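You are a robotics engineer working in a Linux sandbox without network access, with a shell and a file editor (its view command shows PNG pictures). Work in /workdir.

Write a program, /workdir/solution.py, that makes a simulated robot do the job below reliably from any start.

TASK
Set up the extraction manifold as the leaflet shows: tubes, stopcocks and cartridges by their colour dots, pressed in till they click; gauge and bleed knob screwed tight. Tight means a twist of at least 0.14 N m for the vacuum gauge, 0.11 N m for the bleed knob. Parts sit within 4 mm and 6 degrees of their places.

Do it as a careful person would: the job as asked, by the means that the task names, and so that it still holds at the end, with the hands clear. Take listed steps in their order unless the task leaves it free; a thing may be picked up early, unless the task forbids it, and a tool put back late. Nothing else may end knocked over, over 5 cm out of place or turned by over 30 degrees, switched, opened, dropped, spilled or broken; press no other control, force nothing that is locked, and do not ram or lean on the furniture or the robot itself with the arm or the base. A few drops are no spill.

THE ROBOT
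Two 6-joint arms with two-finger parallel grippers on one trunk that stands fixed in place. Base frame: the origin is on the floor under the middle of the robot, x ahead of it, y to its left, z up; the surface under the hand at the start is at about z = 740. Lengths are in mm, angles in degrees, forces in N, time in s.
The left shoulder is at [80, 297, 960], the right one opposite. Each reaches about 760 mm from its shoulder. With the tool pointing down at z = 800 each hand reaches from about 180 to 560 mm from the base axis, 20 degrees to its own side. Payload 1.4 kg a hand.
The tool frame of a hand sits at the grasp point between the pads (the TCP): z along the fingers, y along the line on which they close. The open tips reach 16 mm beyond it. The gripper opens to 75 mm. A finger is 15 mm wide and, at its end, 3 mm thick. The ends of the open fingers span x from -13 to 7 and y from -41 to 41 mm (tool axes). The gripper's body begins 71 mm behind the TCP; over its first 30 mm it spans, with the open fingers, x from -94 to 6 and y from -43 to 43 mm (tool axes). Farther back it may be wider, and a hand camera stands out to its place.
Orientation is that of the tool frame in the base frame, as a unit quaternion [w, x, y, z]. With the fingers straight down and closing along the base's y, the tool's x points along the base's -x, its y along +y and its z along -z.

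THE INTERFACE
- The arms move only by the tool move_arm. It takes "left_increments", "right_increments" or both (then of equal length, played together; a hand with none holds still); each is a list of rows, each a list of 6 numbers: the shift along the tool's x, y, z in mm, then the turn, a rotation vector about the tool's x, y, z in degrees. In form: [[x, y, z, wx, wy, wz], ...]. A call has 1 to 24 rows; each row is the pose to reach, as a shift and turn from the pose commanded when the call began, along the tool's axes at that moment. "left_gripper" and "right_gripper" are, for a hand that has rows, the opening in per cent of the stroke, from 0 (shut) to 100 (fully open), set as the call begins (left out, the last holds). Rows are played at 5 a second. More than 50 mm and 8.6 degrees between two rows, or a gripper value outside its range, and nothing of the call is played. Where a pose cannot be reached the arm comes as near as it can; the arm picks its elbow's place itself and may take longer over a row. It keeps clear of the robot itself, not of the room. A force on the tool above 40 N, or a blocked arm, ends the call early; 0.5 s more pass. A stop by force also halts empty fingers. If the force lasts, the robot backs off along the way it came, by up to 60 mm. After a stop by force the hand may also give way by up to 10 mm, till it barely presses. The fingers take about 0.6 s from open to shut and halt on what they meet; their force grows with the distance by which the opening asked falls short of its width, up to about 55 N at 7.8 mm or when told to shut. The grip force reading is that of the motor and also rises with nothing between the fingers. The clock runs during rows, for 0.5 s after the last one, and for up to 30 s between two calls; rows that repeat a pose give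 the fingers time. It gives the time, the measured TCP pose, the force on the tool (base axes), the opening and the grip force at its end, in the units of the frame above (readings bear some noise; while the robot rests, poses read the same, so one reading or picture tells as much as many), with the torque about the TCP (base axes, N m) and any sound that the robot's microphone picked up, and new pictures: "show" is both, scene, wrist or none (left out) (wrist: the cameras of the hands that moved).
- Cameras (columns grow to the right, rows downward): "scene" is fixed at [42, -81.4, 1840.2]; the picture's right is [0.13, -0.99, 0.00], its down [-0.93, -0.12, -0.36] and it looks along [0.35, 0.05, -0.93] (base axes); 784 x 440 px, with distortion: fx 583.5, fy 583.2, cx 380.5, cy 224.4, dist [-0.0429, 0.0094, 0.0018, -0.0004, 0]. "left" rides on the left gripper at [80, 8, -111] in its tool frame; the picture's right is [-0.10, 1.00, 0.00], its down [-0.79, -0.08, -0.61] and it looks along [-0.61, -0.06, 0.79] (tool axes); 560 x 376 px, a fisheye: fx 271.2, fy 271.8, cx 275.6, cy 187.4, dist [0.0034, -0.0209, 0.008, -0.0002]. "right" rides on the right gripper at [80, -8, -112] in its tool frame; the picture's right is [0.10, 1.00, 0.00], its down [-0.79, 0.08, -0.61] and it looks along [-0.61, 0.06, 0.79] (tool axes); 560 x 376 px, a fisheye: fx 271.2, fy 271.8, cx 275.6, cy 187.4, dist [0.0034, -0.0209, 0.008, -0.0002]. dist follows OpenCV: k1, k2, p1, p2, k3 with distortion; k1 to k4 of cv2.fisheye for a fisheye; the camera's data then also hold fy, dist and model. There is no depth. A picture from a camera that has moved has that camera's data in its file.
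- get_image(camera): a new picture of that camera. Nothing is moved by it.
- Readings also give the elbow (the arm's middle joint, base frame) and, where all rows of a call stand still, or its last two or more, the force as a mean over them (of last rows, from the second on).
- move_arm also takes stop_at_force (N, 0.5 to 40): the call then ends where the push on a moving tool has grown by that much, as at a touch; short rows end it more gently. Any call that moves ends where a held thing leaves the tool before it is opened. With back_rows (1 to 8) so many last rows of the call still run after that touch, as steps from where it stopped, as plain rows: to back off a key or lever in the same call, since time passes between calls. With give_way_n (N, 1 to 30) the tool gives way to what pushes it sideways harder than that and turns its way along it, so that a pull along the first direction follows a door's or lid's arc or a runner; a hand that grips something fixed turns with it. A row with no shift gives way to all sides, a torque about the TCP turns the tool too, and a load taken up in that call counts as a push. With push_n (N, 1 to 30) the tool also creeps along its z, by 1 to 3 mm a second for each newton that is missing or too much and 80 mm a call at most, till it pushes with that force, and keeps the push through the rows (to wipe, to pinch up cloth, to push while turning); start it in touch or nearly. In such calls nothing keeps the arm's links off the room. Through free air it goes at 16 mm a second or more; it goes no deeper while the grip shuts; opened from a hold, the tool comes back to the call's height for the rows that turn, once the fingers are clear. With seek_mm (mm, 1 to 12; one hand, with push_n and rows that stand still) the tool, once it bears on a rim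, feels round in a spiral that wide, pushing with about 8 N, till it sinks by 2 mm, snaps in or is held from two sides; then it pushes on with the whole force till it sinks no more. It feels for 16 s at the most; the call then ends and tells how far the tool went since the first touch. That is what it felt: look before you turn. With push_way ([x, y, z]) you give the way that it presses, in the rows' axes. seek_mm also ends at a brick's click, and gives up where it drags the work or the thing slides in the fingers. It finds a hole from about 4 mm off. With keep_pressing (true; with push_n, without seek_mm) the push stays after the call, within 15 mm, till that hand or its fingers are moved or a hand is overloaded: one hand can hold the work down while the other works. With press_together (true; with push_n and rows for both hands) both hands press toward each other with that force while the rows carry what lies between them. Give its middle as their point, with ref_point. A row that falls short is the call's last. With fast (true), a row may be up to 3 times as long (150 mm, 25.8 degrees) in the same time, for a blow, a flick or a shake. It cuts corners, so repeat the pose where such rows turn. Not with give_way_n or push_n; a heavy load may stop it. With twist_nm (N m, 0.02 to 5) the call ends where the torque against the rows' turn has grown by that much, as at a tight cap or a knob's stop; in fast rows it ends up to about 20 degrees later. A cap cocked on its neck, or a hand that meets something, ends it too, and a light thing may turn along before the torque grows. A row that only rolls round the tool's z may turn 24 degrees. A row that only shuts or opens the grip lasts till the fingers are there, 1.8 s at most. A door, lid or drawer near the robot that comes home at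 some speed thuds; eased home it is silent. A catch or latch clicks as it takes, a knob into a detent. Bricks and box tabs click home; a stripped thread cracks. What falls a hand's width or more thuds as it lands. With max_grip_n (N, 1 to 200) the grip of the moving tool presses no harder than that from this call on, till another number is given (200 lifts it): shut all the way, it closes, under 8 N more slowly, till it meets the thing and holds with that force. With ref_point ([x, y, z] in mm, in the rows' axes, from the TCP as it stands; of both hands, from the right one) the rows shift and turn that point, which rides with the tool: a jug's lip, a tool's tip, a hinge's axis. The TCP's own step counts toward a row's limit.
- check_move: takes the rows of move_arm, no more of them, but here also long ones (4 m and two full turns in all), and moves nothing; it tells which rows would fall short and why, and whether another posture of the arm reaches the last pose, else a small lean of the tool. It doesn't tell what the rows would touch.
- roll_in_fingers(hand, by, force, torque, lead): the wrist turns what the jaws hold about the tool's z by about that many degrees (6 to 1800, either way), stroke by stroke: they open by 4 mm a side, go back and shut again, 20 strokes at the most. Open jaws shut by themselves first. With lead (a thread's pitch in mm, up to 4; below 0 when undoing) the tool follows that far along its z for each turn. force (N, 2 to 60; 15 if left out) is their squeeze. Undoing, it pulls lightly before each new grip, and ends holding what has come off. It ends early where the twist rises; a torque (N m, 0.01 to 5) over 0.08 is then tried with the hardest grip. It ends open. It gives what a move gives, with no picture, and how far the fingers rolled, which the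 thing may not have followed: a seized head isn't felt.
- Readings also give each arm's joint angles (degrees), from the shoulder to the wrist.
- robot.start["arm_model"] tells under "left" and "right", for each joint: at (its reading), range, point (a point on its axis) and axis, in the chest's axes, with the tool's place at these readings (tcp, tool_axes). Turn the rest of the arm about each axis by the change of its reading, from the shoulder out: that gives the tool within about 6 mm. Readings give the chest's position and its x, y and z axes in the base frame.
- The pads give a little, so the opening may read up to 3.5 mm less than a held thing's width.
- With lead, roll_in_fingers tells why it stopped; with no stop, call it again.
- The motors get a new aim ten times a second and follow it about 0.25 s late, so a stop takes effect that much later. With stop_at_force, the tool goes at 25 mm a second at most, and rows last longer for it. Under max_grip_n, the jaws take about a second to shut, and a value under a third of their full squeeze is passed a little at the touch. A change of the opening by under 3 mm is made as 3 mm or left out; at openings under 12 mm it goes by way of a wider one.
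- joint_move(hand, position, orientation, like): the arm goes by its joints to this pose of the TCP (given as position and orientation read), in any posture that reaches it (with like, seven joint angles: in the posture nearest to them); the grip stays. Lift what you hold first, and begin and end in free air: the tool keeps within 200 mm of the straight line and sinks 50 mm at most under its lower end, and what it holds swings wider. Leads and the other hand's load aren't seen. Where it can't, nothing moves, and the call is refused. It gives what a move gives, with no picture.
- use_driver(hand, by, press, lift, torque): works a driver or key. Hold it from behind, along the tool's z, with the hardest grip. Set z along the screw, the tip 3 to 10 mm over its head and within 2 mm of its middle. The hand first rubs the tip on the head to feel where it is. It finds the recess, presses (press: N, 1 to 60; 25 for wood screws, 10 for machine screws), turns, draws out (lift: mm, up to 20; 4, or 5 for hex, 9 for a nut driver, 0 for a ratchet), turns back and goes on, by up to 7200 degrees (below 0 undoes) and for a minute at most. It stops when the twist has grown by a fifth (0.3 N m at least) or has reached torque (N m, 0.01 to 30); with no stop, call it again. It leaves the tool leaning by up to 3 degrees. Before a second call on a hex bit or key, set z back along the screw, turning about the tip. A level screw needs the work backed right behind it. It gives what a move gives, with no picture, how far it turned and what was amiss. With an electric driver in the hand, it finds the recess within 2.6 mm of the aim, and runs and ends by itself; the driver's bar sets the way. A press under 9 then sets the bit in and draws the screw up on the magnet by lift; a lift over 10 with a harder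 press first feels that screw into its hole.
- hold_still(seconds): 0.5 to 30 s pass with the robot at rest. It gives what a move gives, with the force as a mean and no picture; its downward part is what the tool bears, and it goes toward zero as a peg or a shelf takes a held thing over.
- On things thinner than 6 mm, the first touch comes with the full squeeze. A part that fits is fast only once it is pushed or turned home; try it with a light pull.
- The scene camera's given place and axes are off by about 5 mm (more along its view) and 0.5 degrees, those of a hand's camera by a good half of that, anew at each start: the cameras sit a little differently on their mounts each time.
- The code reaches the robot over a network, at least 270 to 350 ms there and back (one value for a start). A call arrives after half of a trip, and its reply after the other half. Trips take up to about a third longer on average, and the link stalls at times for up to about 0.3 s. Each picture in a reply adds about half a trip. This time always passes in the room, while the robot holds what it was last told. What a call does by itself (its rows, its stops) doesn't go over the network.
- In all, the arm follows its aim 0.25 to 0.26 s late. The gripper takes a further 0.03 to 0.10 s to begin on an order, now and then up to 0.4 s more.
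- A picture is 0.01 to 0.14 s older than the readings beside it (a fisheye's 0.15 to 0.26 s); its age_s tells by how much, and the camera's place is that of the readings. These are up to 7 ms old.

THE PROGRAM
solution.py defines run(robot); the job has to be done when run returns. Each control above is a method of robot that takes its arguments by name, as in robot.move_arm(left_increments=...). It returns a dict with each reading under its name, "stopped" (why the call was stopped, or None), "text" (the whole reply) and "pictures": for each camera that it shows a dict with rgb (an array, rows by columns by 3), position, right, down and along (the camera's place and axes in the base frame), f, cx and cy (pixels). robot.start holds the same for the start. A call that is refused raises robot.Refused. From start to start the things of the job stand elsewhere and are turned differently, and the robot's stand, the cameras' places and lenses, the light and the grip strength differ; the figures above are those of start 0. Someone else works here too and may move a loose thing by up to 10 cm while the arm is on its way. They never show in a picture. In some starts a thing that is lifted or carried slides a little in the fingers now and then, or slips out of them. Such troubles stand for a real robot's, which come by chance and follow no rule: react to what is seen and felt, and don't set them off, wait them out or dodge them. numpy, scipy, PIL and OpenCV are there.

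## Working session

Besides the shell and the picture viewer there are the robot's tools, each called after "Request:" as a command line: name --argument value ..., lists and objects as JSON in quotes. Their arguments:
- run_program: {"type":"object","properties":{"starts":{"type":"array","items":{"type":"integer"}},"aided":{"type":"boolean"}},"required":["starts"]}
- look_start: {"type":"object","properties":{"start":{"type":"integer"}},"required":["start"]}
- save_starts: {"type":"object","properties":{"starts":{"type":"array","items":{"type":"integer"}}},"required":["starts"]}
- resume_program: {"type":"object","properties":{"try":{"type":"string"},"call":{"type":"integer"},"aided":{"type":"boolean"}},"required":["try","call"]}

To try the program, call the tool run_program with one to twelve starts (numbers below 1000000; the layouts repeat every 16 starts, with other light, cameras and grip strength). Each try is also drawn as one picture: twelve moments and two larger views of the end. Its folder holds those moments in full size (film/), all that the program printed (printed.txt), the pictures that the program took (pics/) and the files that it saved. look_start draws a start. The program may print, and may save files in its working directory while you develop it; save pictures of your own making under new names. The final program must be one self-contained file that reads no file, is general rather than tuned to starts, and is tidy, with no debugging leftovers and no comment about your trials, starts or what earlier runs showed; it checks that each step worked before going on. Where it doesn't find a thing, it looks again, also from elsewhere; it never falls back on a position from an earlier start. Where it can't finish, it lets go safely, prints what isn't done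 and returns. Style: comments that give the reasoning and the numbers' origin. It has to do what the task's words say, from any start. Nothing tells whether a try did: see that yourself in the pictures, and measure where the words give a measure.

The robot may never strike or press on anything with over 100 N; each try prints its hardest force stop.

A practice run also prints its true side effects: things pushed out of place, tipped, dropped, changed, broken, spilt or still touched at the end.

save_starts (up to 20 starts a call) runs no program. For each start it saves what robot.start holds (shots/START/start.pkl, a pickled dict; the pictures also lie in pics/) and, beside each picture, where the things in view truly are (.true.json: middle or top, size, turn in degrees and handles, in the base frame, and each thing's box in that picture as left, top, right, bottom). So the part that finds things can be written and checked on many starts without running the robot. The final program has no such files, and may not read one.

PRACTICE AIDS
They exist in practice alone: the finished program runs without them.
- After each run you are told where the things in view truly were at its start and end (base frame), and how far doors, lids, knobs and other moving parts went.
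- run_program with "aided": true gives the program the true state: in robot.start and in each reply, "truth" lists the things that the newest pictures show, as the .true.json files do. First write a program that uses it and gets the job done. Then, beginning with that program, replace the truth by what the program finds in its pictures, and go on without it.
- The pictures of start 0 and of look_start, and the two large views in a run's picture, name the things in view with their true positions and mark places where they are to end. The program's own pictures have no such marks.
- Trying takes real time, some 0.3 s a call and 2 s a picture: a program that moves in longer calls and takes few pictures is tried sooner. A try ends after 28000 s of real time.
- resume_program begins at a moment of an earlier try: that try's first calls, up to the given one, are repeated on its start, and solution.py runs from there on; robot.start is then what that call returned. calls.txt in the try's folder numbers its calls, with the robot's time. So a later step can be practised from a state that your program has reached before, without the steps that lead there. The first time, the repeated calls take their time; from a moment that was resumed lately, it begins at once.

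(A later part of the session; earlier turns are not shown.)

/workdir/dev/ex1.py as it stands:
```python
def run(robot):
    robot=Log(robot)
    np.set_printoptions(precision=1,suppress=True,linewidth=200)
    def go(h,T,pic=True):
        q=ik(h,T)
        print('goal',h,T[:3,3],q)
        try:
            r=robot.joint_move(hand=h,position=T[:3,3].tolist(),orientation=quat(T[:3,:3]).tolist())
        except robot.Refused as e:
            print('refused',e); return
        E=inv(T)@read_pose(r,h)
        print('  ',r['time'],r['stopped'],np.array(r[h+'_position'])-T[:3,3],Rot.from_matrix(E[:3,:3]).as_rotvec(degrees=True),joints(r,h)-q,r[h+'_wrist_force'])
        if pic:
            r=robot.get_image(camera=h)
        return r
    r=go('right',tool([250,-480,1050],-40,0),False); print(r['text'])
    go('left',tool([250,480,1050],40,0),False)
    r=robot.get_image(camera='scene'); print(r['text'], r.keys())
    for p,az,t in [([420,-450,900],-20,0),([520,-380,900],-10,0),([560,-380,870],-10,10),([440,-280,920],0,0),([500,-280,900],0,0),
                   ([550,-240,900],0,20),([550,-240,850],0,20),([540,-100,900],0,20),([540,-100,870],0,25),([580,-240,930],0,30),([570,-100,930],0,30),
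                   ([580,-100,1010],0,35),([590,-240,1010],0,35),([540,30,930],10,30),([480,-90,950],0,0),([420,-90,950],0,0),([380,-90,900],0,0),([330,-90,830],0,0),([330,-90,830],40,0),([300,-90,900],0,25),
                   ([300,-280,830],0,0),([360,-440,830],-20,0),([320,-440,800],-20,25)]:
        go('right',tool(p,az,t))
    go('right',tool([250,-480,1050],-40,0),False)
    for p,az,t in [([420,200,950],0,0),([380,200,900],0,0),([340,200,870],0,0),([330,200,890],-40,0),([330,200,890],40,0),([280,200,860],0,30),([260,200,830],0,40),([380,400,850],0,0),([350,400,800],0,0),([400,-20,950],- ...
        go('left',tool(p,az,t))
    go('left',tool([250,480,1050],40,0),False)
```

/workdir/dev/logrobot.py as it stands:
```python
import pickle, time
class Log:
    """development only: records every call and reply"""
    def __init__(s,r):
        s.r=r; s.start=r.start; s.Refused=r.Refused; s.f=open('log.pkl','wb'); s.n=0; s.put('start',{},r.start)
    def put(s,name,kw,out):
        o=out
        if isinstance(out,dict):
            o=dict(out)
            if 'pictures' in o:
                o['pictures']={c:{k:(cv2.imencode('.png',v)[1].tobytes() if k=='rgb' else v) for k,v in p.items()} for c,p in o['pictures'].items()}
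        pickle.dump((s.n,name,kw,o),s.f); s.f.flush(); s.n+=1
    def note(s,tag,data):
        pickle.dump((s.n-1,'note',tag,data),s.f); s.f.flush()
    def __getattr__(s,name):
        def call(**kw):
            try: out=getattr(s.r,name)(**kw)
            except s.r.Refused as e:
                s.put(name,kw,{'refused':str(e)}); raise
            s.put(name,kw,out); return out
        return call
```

Request:
run_program --starts '[1]' --aided true

```text
start 1: the program crashed; ended at 0 s after 1 calls; force stops 0; side effects: none; picture: runs/003_start1/film.png
truly, at the start (base frame, mm): manifold rack middle [404.0, -276.0, 794.0], turned 4.0 degrees; manifold lid middle [564.0, -378.0, 761.0], turned -172.0 degrees; red collection tube middle [377.0, 203.0, 794.0], turned -95.0 degrees; yellow collection tube middle [369.0, 119.0, 794.0], turned -95.0 degrees; green collection tube middle [385.0, 286.0, 794.0], turned -95.0 degrees; blue collection tube middle [373.0, 161.0, 794.0], turned -95.0 degrees; purple collection tube middle [381.0, 245.0, 794.0], turned -95.0 degrees; red stopcock middle [275.0, 170.0, 779.0], turned -95.0 degrees; red extraction cartridge middle [334.0, 249.0, 781.0], turned -95.0 degrees; yellow stopcock middle [287.0, 296.0, 779.0], turned -95.0 degrees; yellow extraction cartridge middle [326.0, 166.0, 781.0], turned -95.0 degrees; green stopcock middle [271.0, 129.0, 779.0], turned -95.0 degrees; green extraction cartridge middle [330.0, 207.0, 781.0], turned -95.0 degrees; blue stopcock middle [283.0, 254.0, 779.0], turned -95.0 degrees; blue extraction cartridge middle [322.0, 124.0, 781.0], turned -95.0 degrees; purple stopcock middle [279.0, 212.0, 779.0], turned -95.0 degrees
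truly, at the end (base frame, mm): manifold rack middle [404.0, -276.0, 794.0], turned 4.0 degrees; manifold lid middle [564.0, -378.0, 761.0], turned -172.0 degrees; red collection tube middle [377.0, 203.0, 794.0], turned -95.0 degrees; yellow collection tube middle [369.0, 119.0, 794.0], turned -95.0 degrees; green collection tube middle [385.0, 286.0, 794.0], turned -95.0 degrees; blue collection tube middle [373.0, 161.0, 794.0], turned -95.0 degrees; purple collection tube middle [381.0, 245.0, 794.0], turned -95.0 degrees; red stopcock middle [275.0, 170.0, 779.0], turned -95.0 degrees; red extraction cartridge middle [334.0, 249.0, 781.0], turned -95.0 degrees; yellow stopcock middle [287.0, 296.0, 779.0], turned -95.0 degrees; yellow extraction cartridge middle [326.0, 166.0, 781.0], turned -95.0 degrees; green stopcock middle [271.0, 129.0, 779.0], turned -95.0 degrees; green extraction cartridge middle [330.0, 207.0, 781.0], turned -95.0 degrees; blue stopcock middle [283.0, 254.0, 779.0], turned -95.0 degrees; blue extraction cartridge middle [322.0, 124.0, 781.0], turned -95.0 degrees; purple stopcock middle [279.0, 212.0, 779.0], turned -95.0 degrees
goal right [ 250. -480. 1050.] [-43.    9.4  78.2  92.3  90.   -3. ]
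refused it found no way there; nothing moved
Traceback (most recent call last):
  File "solution.py", line 112, in run
    r=go('right',tool([250,-480,1050],-40,0),False); print(r['text'])
                                                           ~^^^^^^^^
TypeError: 'NoneType' object is not subscriptable
```

```bash
cd /workdir/dev; sed -i 's/tool(\[250,-480,1050\],-40,0)/tool([250,-520,1020],-45,15)/g; s/tool(\[250,480,1050\],40,0)/tool([250,520,1020],45,15)/g' ex1.py; cat kin.py logrobot.py ex1.py > ../solution.py
```

```text
(no output)
```

Request:
run_program --starts '[1]' --aided true

```text
start 1: the program ran to its end; ended at 64 s after 70 calls; force stops 2, the hardest at 72 N; side effects: none; picture: runs/004_start1/film.png
truly, at the start (base frame, mm): manifold rack middle [404.0, -276.0, 794.0], turned 4.0 degrees; manifold lid middle [564.0, -378.0, 761.0], turned -172.0 degrees; red collection tube middle [377.0, 203.0, 794.0], turned -95.0 degrees; yellow collection tube middle [369.0, 119.0, 794.0], turned -95.0 degrees; green collection tube middle [385.0, 286.0, 794.0], turned -95.0 degrees; blue collection tube middle [373.0, 161.0, 794.0], turned -95.0 degrees; purple collection tube middle [381.0, 245.0, 794.0], turned -95.0 degrees; red stopcock middle [275.0, 170.0, 779.0], turned -95.0 degrees; red extraction cartridge middle [334.0, 249.0, 781.0], turned -95.0 degrees; yellow stopcock middle [287.0, 296.0, 779.0], turned -95.0 degrees; yellow extraction cartridge middle [326.0, 166.0, 781.0], turned -95.0 degrees; green stopcock middle [271.0, 129.0, 779.0], turned -95.0 degrees; green extraction cartridge middle [330.0, 207.0, 781.0], turned -95.0 degrees; blue stopcock middle [283.0, 254.0, 779.0], turned -95.0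 degrees; blue extraction cartridge middle [322.0, 124.0, 781.0], turned -95.0 degrees; purple stopcock middle [279.0, 212.0, 779.0], turned -95.0 degrees
truly, at the end (base frame, mm): manifold rack middle [404.0, -276.0, 794.0], turned 4.0 degrees; manifold lid middle [564.0, -378.0, 761.0], turned -172.0 degrees; red collection tube middle [377.0, 203.0, 794.0], turned -95.0 degrees; yellow collection tube middle [369.0, 119.0, 794.0], turned -95.0 degrees; green collection tube middle [385.0, 281.0, 794.0], turned -95.0 degrees; blue collection tube middle [373.0, 161.0, 794.0], turned -95.0 degrees; purple collection tube middle [381.0, 245.0, 794.0], turned -95.0 degrees; red stopcock middle [275.0, 170.0, 779.0], turned -95.0 degrees; red extraction cartridge middle [334.0, 249.0, 781.0], turned -95.0 degrees; yellow stopcock middle [287.0, 296.0, 779.0], turned -95.0 degrees; yellow extraction cartridge middle [326.0, 166.0, 781.0], turned -95.0 degrees; green stopcock middle [271.0, 129.0, 779.0], turned -95.0 degrees; green extraction cartridge middle [330.0, 207.0, 781.0], turned -95.0 degrees; blue stopcock middle [283.0, 254.0, 779.0], turned -95.0 degrees; blue extraction cartridge middle [322.0, 124.0, 781.0], turned -95.0 degrees; purple stopcock middle [279.0, 212.0, 779.0], turned -95.0 degrees
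oal right [ 360. -440.  830.] [-24.4  30.  101.7  48.3  90.   -4.4]
   36.9 None [0.1 0.  0.7] [ 0.1 -0.1  0. ] [ 0.  -0.1  0.  -0.1  0.1  0. ] [-1.2, 1.7, 0.4]
goal right [ 320. -440.  800.] [-29.2   9.1 141.5   4.6  86.1  -8.4]
   38.9 None [ 0.2 -0.2  0. ] [0.2 0.2 0.4] [ 0.   0.2 -0.3  0.3  0.3  0.4] [0.1, 0.0, 0.3]
goal right [ 250. -520. 1020.] [-49.2   0.4  94.3  70.3  88.9  -4.1]
   40.9 None [ 0.5 -0.1 -0.8] [-0.1  0.1 -0.2] [ 0.1  0.2  0.1 -0.1 -0.  -0. ] [1.3, 0.0, -0.8]
goal left [420. 200. 950.] [13.9 33.1 68.6 78.3 90.  13.9]
   42.6 None [ 0.7 -0.9  0.3] [ 0.2 -0.3  0. ] [-0.  -0.3  0.3 -0.5 -0.1 -0. ] [-1.7, 0.9, -0.3]
goal left [380. 200. 900.] [15.4 25.1 92.1 62.8 90.  15.4]
   44.4 None [-0.1  0.   0.3] [ 0.2 -0.1 -0.1] [-0.1 -0.1  0.1 -0.1 -0.1  0. ] [0.8, 0.0, 0.1]
goal left [340. 200. 870.] [ 17.2  19.3 107.6  53.1  90.   17.2]
   46.0 None [-0.1 -0.6 -0.3] [ 0.2 -0.1 -0.1] [ 0.  -0.1  0.1 -0.1 -0.2  0. ] [1.0, -1.3, 0.2]
goal left [330. 200. 890.] [ 22.9  15.8 107.4  56.8  90.  -17.1]
   47.7 None [ 0.2  0.3 -0.8] [ 0.2  0.2 -0.2] [-0.2  0.2 -0.1  0.1 -0.2 -0.1] [0.5, -0.4, -0.6]
goal left [330. 200. 890.] [ 13.3  12.2 112.   55.9  90.   53.3]
   49.6 None [ 0.1  0.1 -0.5] [0.  0.3 0. ] [-0.1  0.1 -0.1  0.  -0.1 -0.1] [0.7, 0.0, 0.1]
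goal left [280. 200. 860.] [ 29.8 -16.  148.6  20.8 104.4  26.3]
   51.6 None [ 0.2 -0.8  0.1] [-0.1  0.2 -0.3] [ 0.   0.4 -0.4  0.3  0.   0.5] [0.9, -0.4, 0.3]
goal left [260. 200. 830.] [ 38.3 -21.1 163.9   3.9 113.5  31.1]
refused it found no way there; nothing moved
goal left [380. 400. 850.] [-15.4  28.6  98.8  52.5  90.  -15.4]
   53.9 None [0.6 0.2 0.3] [-0.3 -0.2  0.1] [ 0.1 -0.1  0.2 -0.2  0.2 -0. ] [-1.0, -1.0, 0.8]
goal left [350. 400. 800.] [-16.7  28.7 111.9  39.4  90.  -16.7]
   55.6 None [1.  0.5 0.4] [-0.3 -0.1  0.1] [ 0.1 -0.  -0.1 -0.1  0.2 -0. ] [-0.1, -1.2, 0.5]
goal left [400. -20. 950.] [43.6 25.4 82.5 42.1 91.8  3.1]
   57.7 None [ 0.6 -0.1 -1. ] [ 0.1 -0.   0.1] [-0.   0.1  0.1 -0.2 -0.1 -0.1] [-1.0, 1.3, -1.0]
goal left [400. -80. 930.] [48.8 24.3 95.4 15.3 92.7  2.7]
   59.4 None [ 0.2 -0.1 -0.8] [-0.1  0.1 -0. ] [ 0.1  0.2 -0.1  0.1  0.2  0.1] [0.5, -0.9, 0.8]
goal left [540.  30. 900.] [ 31.   49.6  54.1  48.  100.3  18.4]
   61.3 None [0.3 0.4 0.6] [ 0.3 -0.2  0.2] [-0.1 -0.1  0.2 -0.3 -0.3 -0.4] [-3.6, 2.3, -0.4]
goal left [ 250.  520. 1020.] [-49.2   0.4  94.3  70.3  88.9  -4.1]
   63.7 None [ 0.9  1.6 -0.2] [-0.2 -0.4 -0.1] [ 0.1 -0.   0.1 -0.5  0.2  0.2] [0.8, 0.1, -0.2]
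```

```bash
cd /workdir; ls runs/004_start1 runs/004_start1/pics | head -30; head -c 7000 runs/004_start1/printed.txt; head -20 runs/004_start1/calls.txt
```

```text
runs/004_start1:
calls.txt
film
film.png
log.pkl
pics
printed.txt
solution.py

runs/004_start1/pics:
000_left.json
000_left.png
000_right.json
000_right.png
000_scene.json
000_scene.png
003_scene.json
003_scene.png
005_right.json
005_right.png
008_right.json
008_right.png
011_right.json
011_right.png
013_right.json
013_right.png
015_right.json
015_right.png
018_right.json
018_right.png
goal right [ 250. -520. 1020.] [-49.2   0.4  94.3  70.3  88.9  -4.1]
   2.1 None [ 0.2 -1.2 -0.3] [0.5 0.1 0.2] [ 0.1  0.3 -0.2  0.   0.6  0.4] [0.6, -0.6, -0.1]
time: 2.1
left_position: [334.5, 299.9, 992.6]
left_orientation: [0.0, 0.002, 1.0, -0.001]
left_wrist_force: [0.2, 0.0, 0.2]
left_ft_torque: [0.0, -0.01, -0.01]
left_finger_gap: 75.1
left_finger_force: 0.1
left_joint angles: [0.0, 10.1, 0.0, 90.7, 79.1, 89.9, -0.2]
left_elbow: [126.1, 300.1, 1220.1]
right_position: [250.2, -521.2, 1019.7]
right_orientation: [0.118, 0.381, 0.915, -0.053]
right_wrist_force: [0.6, -0.6, -0.1]
right_ft_torque: [-0.01, 0.03, 0.03]
right_finger_gap: 75.1
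right_finger_force: 0.2
right_joint angles: [-49.1, 0.7, 0.0, 94.1, 70.3, 89.5, -3.7]
right_elbow: [75.1, -318.0, 1224.0]
chest position: [-0.0, 0.2, 959.9]
chest axes: [[1.0, -0.0001, 0.0], [0.0001, 1.0, 0.0], [0.0, 0.0, 1.0]]
goal left [ 250.  520. 1020.] [-49.2   0.4  94.3  70.3  88.9  -4.1]
   3.6 None [-0.2  0.1 -0.2] [ 0. -0.  0.] [-0.  -0.   0.1 -0.1 -0.  -0. ] [0.4, 1.6, 0.7]
taken dict_keys(['stopped', 'text', 'taken', 'truth', 'pictures'])
goal right [ 420. -450.  900.] [-22.4  38.2  71.8  70.   90.   -2.4]
   5.6 None [-0.1  0.3  0.8] [0.  0.  0.1] [-0.  -0.1 -0.1  0.2  0.   0.1] [-2.8, 0.7, -0.7]
goal right [ 520. -380.  900.] None
refused it found no way there; nothing moved
goal right [ 560. -380.  870.] [-9.1 65.1 28.8 76.1 90.2  0.9]
   7.8 None [-0.6  0.1  0.1] [-0.1  0.1 -0.1] [-0.1 -0.1  0.2  0.  -0.2 -0.2] [-4.0, 0.7, -0.6]
goal right [ 440. -280.  920.] [ 2.7 35.3 71.9 72.8 90.   2.7]
   9.9 None [ 1.2  0.6 -0.1] [-0.1  0.  -0.1] [-0.   0.3 -0.5  0.1 -0.1 -0.1] [2.2, -0.1, 0.8]
goal right [ 500. -280.  900.] [ 2.4 53.9 44.2 81.9 90.   2.4]
   11.6 None [0.3 0.5 0.2] [-0.1  0.   0.2] [ 0.   0.1 -0.2  0.1 -0.1  0.1] [-3.1, 0.7, 0.2]
goal right [ 550. -240.  900.] [ 7.2 43.3 63.  53.9 92.5  6.8]
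   13.3 None [ 0.1  0.2 -1.1] [-0.2  0.3  0. ] [-0.1  0.4 -0.5  0.3 -0.3 -0.1] [2.1, 0.2, 0.2]
goal right [ 550. -240.  850.] [ 7.2 45.1 71.3 43.7 92.5  6.8]
   14.9 None [0.1 0.6 1.7] [-0.2  0.1  0. ] [-0.  -0.  -0.4  0.5 -0.3  0. ] [1.6, 0.0, -0.2]
goal right [ 540. -100.  900.] [23.3 53.1 45.5 63.  97.8 22. ]
   16.6 None [ 0.2 -0.7  0.2] [-0.2  0.2  0. ] [-0.2  0.2 -0.5  0.3 -0.4 -0.1] [-3.4, -1.8, -0.6]
goal right [ 540. -100.  870.] [24.  47.  64.3 45.7 99.9 22. ]
   18.3 None [ 0.2  0.1 -0.4] [-0.2  0.2  0. ] [-0.1  0.1 -0.2  0.1 -0.3 -0.1] [3.1, 1.5, 0.6]
goal right [ 580. -240.  930.] [ 7.2 40.  64.2 46.  93.6  6.2]
   20.0 None [ 0.2  0.1 -1.2] [ 0.2 -0.   0.2] [ 0.1 -0.   0.2 -0.2  0.3  0.3] [0.1, 0.2, -1.2]
goal right [ 570. -100.  930.] [ 23.3  49.6  47.3  55.2 101.4  20.4]
   21.6 None [ 0.4 -0.4  0.5] [-0.1 -0.1  0.1] [-0.1  0.1 -0.2  0.1  0.  -0. ] [-3.9, -0.8, -0.5]
goal right [ 580. -100. 1010.] None
refused it found no way there; nothing moved
goal right [ 590. -240. 1010.] [ 7.3 40.1 47.5 57.6 94.2  6. ]
   23.6 None [ 0.3  0.1 -1.7] [ 0.4 -0.   0.1] [ 0.1 -0.1  0.5 -0.4  0.5  0.2] [1.3, -0.4, 0.0]
goal right [540.  30. 930.] None
refused it found no way there; nothing moved
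goal right [480. -90. 950.] None
refused it found no way there; nothing moved
goal right [420. -90. 950.] [27.5 45.1 48.7 86.3 90.  27.5]
   25.9 None [ 0.1 -0.6 -0.6] [ 0.  -0.2 -0.2] [-0.1 -0.4  0.8 -0.6  0.  -0.3] [-2.6, -1.0, -0.3]
goal right [380. -90. 900.] [30.  34.8 77.3 67.9 90.  30. ]
   27.7 None [ 0.7 -0.2 -0.4] [ 0.   0.1 -0.1] [-0.1  0.3 -0.4  0.2  0.  -0.2] [1.8, 0.3, 0.3]
goal right [330. -90. 830.] [ 33.8  30.6 100.8  48.6  90.   33.8]
   29.6 stopped (right hand): the force on the tool passed its limit at 72 N (the readings are from after the stop); the commanded pose is now the measured one [37.6  0.7 51. ] [ 0.3 -2.7 -0.7] [ -2.1   0.6 -13.9  11.2   1.7  -2.9] [-1.1, -0.2, 3.1]
goal right [330. -90. 830.] [38.1 32.2 98.2 49.6 90.  -1.9]
   31.3 stopped (right hand): the force on the tool passed its limit at 48 N (the readings are from after the stop); the commanded pose is now the measured one [27.7 -1.1 50.5] [ 2.4 -3.1 27.3] [-4.3 -2.7 -8.6  8.6  2.7 23. ] [-1.0, 0.6, 2.4]
goal right [300. -90. 900.] [ 45.1   3.4 119.8  38.6 107.4  42.2]
   33.1 None [ 0.2  0.7 -0.1] [-0.2  0.3 -0.2] [-0.1  0.3 -0.4  0.2 -0.3 -0.2] [1.0, 1.1, 0.3]
goal right [ 300. -280.  830.] [  4.   13.1 126.3  40.6  90.    4. ]
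   35.1 None [0.9 0.1 0.1] [ 0.2 -0.2  0.3] [ 0.1 -0.1 -0.  -0.1  0.2  0.4] [1.4, 0.0, 0.5]
goal right [ 360. -440.  830.] [-24.4  30.  101.7  48.3  90.   -4.4]
   36.9 None [0.1 0.  0.7] [ 0.1 -0.1  0. ] [ 0.  -0.1  0.  -0.1  0.1  0. ] [-1.2, 1.7, 0.4]
goal right [ 320. -440.  800.] [-29.2   9.1 141.5   4.6  86.1  -8.4]
   38.9 None [ 0.2 -0.2  0. ] [0.2 0.2 0.4] [ 0.   0.2 -0.3  0.3  0.3  0.4] [0.1, 0.0, 0.3]
goal right [ 250. -520. 1020.] [-49.2   0.4  94.3  70.3  88.9  -4.1]
   40.9 None [ 0.5 -0.1 -0.8] [-0.1  0.1 -0.2] [ 0.1  0.2  0.1 -0.1 -0.  -0. ] [1.3, 0.0, -0.8]
goal left [420. 200. 950.] [13.9 33.1 68.6 78.3 90.  13.9]
   42.6 None [ 0.7 -0.9  0.3] [ 0.2 -0.3  0. ] [-0.  -0.3  0.3 -0.5 -0.1 -0. ] [-1.7, 0.9, -0.3]
goal left [380. 200. 900.] [15.4 25.1 92.1 62.8 90.  15.4]
   44.4 None [-0.1  0.   0.3] [ 0.2 -0.1 -0.1] [-0.1 -0.1  0.1 -0.1 -0.1  0. ] [0.8, 0.0, 0.1]
goal left [340. 200. 870.] [ 17.2  19.3 107.6  53.1  90.   17.2]
   46.0 None [-0.1 -0.6 -0.3] [ 0.2 -0.1 -0.1] [ 0.  -0.1  0.1 -0.1 -0.2  0. ] [1.0, -1.3, 0.2]
goal left [330. 200. 890.] [ 22.9  15.8 107.4  56.8  90.  -17.1]
   47.7 None [ 0.2  0.3 -0.8] [ 0.2  0.2 -0.2] [-0.2  0.2 -0.1  0.1 -0.2 -0.1] [0.5, -0.4, -0.6]
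goal left [330. 200. 890.] [ 13.3  12.2 112.   55.9  90.   53.3]
   49.6 None [ 0.1  0.1 -0.5] [0.  0.3 0. ] [-0.1  0.1 -0.1  0.  -0.1 -0.1] [0.7, 0.0, 0.1]
goal left [280. 200. 860.] [ 29.8 -16.  148.6  20.8 104.4  26.3]
   51.6 None [ 0.2 -0.8  0.1] [-0.1  0.2 -0.3] [ 0.   0.4 -0.4  0.3  0.   0.5] [0.9, -0.4, 0.3]
goal left [260. 200. 830.] [ 38.3 -21.1 163.9   3.9 113.5  31.1]
refused it found no way there; nothing moved
goal left [380. 400. 850.] [-15.4  28.6  98.8  52.5  90.  -15.4]
   53.9 None [0.6 0.2 0.3] [-0.3 -0.2  0.1] [ 0.1 -0.1  0.2 -0.2  0.2 -0. ] [-1.0, -1.0, 0.8]
goal left [350. 400. 800.] [-16.7  28.7 111.9  39.4  90.  -16.7]
   55.6 None [1.  0.5 0.4] [-0.3 -0.1  0.1] [ 0.1 -0.  -0.1 -0.1  0.2 -0. ] [-0.1, -1.2, 0.5]
goal left [400. -20. 950.] [43.6 25.4 82.5 42.1 91.8  3.1]
   57.7 None [ 0.6 -0.1 -1. ] [ 0.1 -0.   0.1] [-0.   0.1  0.1 -0.2 -0.1 -0.1] [-1.0, 1.3, -1.0]
goal left [400. -80. 930.] [48.8 24.3 95.4 15.3 92.7  2.7]
   59.4 None [ 0.2 -0.1 -0.8] [-0.1  0.1 -0. ] [ 0.1  0.2 -0.1  0.1  0.2  0.1] [0.5, -0.9, 0.8]
goal left [540.  30. 900.] [ 31.   49.6  54.1  48.  100.3  18.4]
   61.3 None [0.3 0.4 0.6] [ 0.3 -0.2  0.2] [-0.1 -0.1  0.2 -0.3 -0.3 -0.4] [-3.6, 2.3, -0.4]
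goal left [ 250.  520. 1020.] [-49.2   0.4  94.3  70.3  88.9  -4.1]
   63.7 None [ 0.9  1.6 -0.2] [-0.2 -0.4 -0.1] [ 0.1 -0.   0.1 -0.5  0.2  0.2] [0.8, 0.1, -0.2]
1 2.1 s joint_move
2 3.6 s joint_move
3 3.9 s get_image
4 5.6 s joint_move
5 5.9 s get_image
6 7.8 s joint_move
7 8.2 s get_image
8 9.9 s joint_move
9 10.2 s get_image
10 11.6 s joint_move
11 11.9 s get_image
12 13.3 s joint_move
13 13.6 s get_image
14 14.9 s joint_move
15 15.2 s get_image
16 16.6 s joint_move
17 16.9 s get_image
18 18.3 s joint_move
19 18.6 s get_image
20 20.0 s joint_move
```

View /workdir/runs/004_start1/film.png

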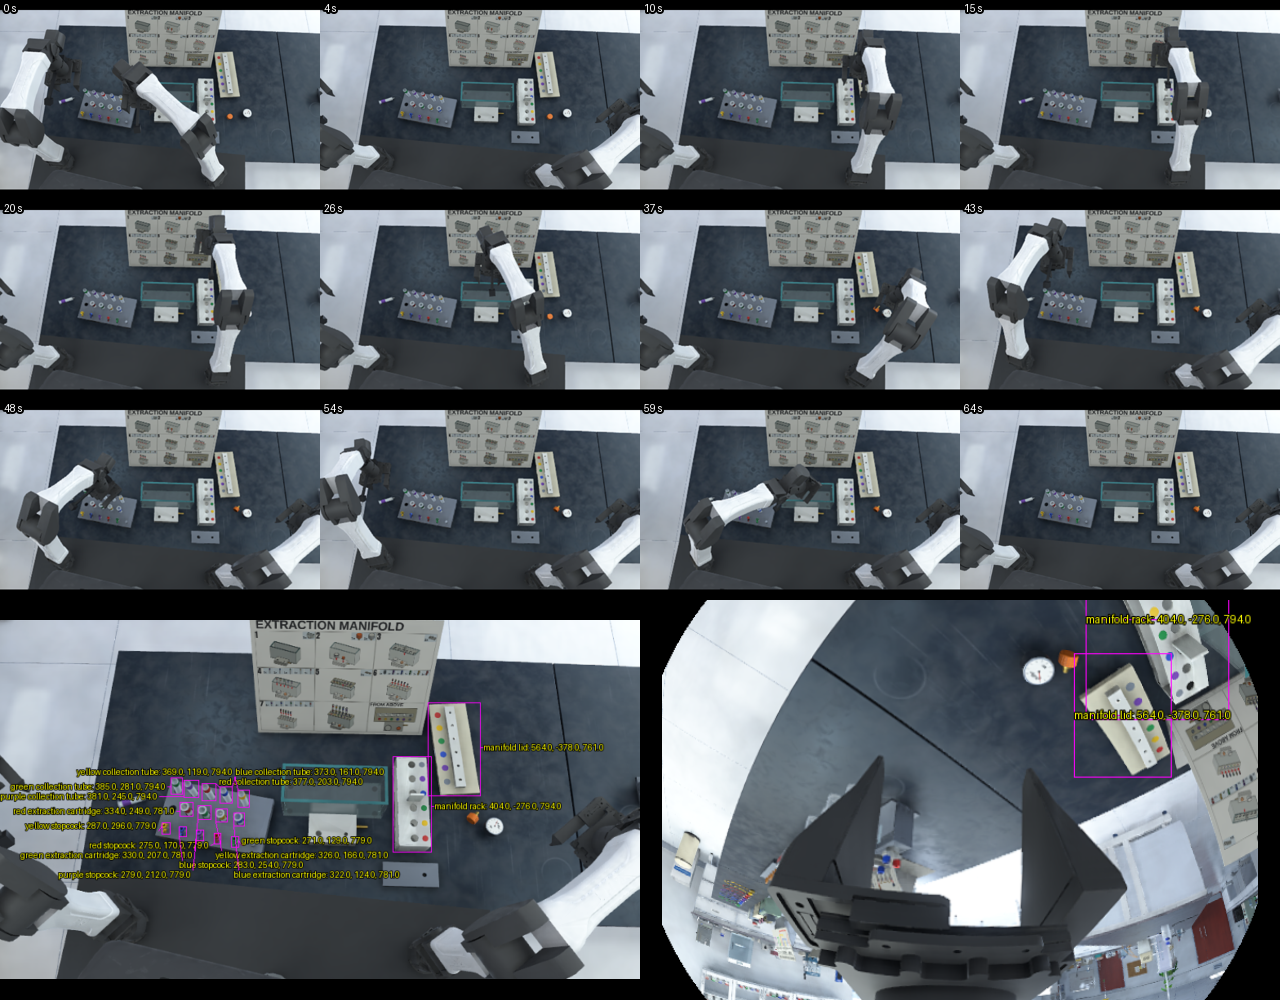

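```bash
cd /workdir/dev; cat > tl.py <<'E'
import pickle, glob, sys, os
from kin import *
np.set_printoptions(precision=2,suppress=True,linewidth=200)
def rundir(n):
    return sorted(glob.glob(f'/workdir/runs/{int(n):03d}_*'))[0]
def load(n):
    out=[]
    with open(rundir(n)+'/log.pkl','rb') as f:
        while True:
            try: out.append(pickle.load(f))
            except Exception: break
    return out
def pics(n):
    """list of (call, cam, pic, last readings, truth)"""
    res=[]; last=None
    for i,name,kw,o in load(n):
        if name=='note' or not isinstance(o,dict): continue
        if 'left_position' in o: last=o
        for c,p in o.get('pictures',{}).items():
            p=dict(p); p['rgb']=cv2.imdecode(np.frombuffer(p['rgb'],np.uint8),1)
            res.append((i,c,p,last,o.get('truth')))
    return res
def montage(ims,cols,fn,scale=1,rot=False,labels=None):
    out=[]
    for k,im in enumerate(ims):
        im=np.ascontiguousarray(im[::-1,::-1] if rot else im)
        if im.ndim==2: im=np.dstack([im]*3)
        if scale!=1: im=cv2.resize(im,None,fx=scale,fy=scale,interpolation=cv2.INTER_CUBIC if scale>1 else cv2.INTER_AREA)
        im=im.copy()
        if labels: cv2.putText(im,str(labels[k]),(4,16),0,0.55,(255,255,0),2)
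        out.append(im)
    h=max(i.shape[0] for i in out); w=max(i.shape[1] for i in out)
    out=[np.pad(i,((0,h-i.shape[0]),(0,w-i.shape[1]),(0,0))) for i in out]
    while len(out)%cols: out.append(np.zeros_like(out[0]))
    cv2.imwrite('/workdir/v/'+fn+'.png',np.vstack([np.hstack(out[i:i+cols]) for i in range(0,len(out),cols)])[:,:,::-1])
E
python3 - <<'E'
from tl import *
P=[p for p in pics(4) if p[1]!='scene']
print([(p[0],p[1]) for p in P])
print(P[5][4])
R=[p for p in P if p[1]=='right'][1:]
montage([p[2]['rgb'] for p in R[:9]],3,'a',1,True,[p[0] for p in R[:9]])
montage([p[2]['rgb'] for p in R[9:]],3,'b',1,True,[p[0] for p in R[9:]])
R=[p for p in P if p[1]=='left'][1:]
montage([p[2]['rgb'] for p in R],3,'c',1,True,[p[0] for p in R])
E
```

```text
[(0, 'right'), (0, 'left'), (5, 'right'), (8, 'right'), (10, 'right'), (12, 'right'), (14, 'right'), (16, 'right'), (18, 'right'), (20, 'right'), (22, 'right'), (24, 'right'), (27, 'right'), (31, 'right'), (33, 'right'), (35, 'right'), (37, 'right'), (39, 'right'), (41, 'right'), (43, 'right'), (45, 'right'), (48, 'left'), (50, 'left'), (52, 'left'), (54, 'left'), (56, 'left'), (58, 'left'), (61, 'left'), (63, 'left'), (65, 'left'), (67, 'left'), (69, 'left')]
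[{'name': 'manifold rack', 'centre': [404.0, -276.0, 794.0], 'size': [218.0, 72.0, 108.0], 'yaw': 4.0, 'tilt': 0, 'foot_top_z': [740.0, 848.0]}, {'name': 'manifold lid', 'centre': [564.0, -378.0, 761.0], 'size': [244.0, 96.0, 42.0], 'yaw': -172.0, 'tilt': 0, 'foot_top_z': [740.0, 782.0]}, {'name': 'red collection tube', 'centre': [377.0, 203.0, 794.0], 'size': [16.0, 16.0, 100.0], 'yaw': -95.0, 'tilt': 0, 'foot_top_z': [744.0, 844.0]}, {'name': 'yellow collection tube', 'centre': [369.0, 119.0, 794.0], 'size': [16.0, 16.0, 100.0], 'yaw': -95.0, 'tilt': 0, 'foot_top_z': [744.0, 844.0]}, {'name': 'green collection tube', 'centre': [385.0, 286.0, 794.0], 'size': [16.0, 16.0, 100.0], 'yaw': -95.0, 'tilt': 0, 'foot_top_z': [744.0, 844.0]}, {'name': 'blue collection tube', 'centre': [373.0, 161.0, 794.0], 'size': [16.0, 16.0, 100.0], 'yaw': -95.0, 'tilt': 0, 'foot_top_z': [744.0, 844.0]}, {'name': 'purple collection tube', 'centre': [381.0, 245.0, 794.0], 'size': [16.0, 16.0, 100.0], 'yaw': -95.0, 'tilt': 0, 'foot_top_z': [744.0, 844.0]}, {'name': 'red stopcock', 'centre': [275.0, 170.0, 779.0], 'size': [12.0, 22.0, 35.0], 'yaw': -95.0, 'tilt': 0, 'foot_top_z': [762.0, 797.0]}, {'name': 'red extraction cartridge', 'centre': [334.0, 249.0, 781.0], 'size': [21.0, 21.0, 74.0], 'yaw': -95.0, 'tilt': 0, 'foot_top_z': [744.0, 818.0]}, {'name': 'yellow stopcock', 'centre': [287.0, 296.0, 779.0], 'size': [12.0, 22.0, 35.0], 'yaw': -95.0, 'tilt': 0, 'foot_top_z': [762.0, 797.0]}, {'name': 'yellow extraction cartridge', 'centre': [326.0, 166.0, 781.0], 'size': [21.0, 21.0, 74.0], 'yaw': -95.0, 'tilt': 0, 'foot_top_z': [744.0, 818.0]}, {'name': 'green stopcock', 'centre': [271.0, 129.0, 779.0], 'size': [12.0, 22.0, 35.0], 'yaw': -95.0, 'tilt': 0, 'foot_top_z': [762.0, 797.0]}, {'name': 'green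 extraction cartridge', 'centre': [330.0, 207.0, 781.0], 'size': [21.0, 21.0, 74.0], 'yaw': -95.0, 'tilt': 0, 'foot_top_z': [744.0, 818.0]}, {'name': 'blue stopcock', 'centre': [283.0, 254.0, 779.0], 'size': [12.0, 22.0, 35.0], 'yaw': -95.0, 'tilt': 0, 'foot_top_z': [762.0, 797.0]}, {'name': 'blue extraction cartridge', 'centre': [322.0, 124.0, 781.0], 'size': [21.0, 21.0, 74.0], 'yaw': -95.0, 'tilt': 0, 'foot_top_z': [744.0, 818.0]}, {'name': 'purple stopcock', 'centre': [279.0, 212.0, 779.0], 'size': [12.0, 22.0, 35.0], 'yaw': -95.0, 'tilt': 0, 'foot_top_z': [762.0, 797.0]}]
```

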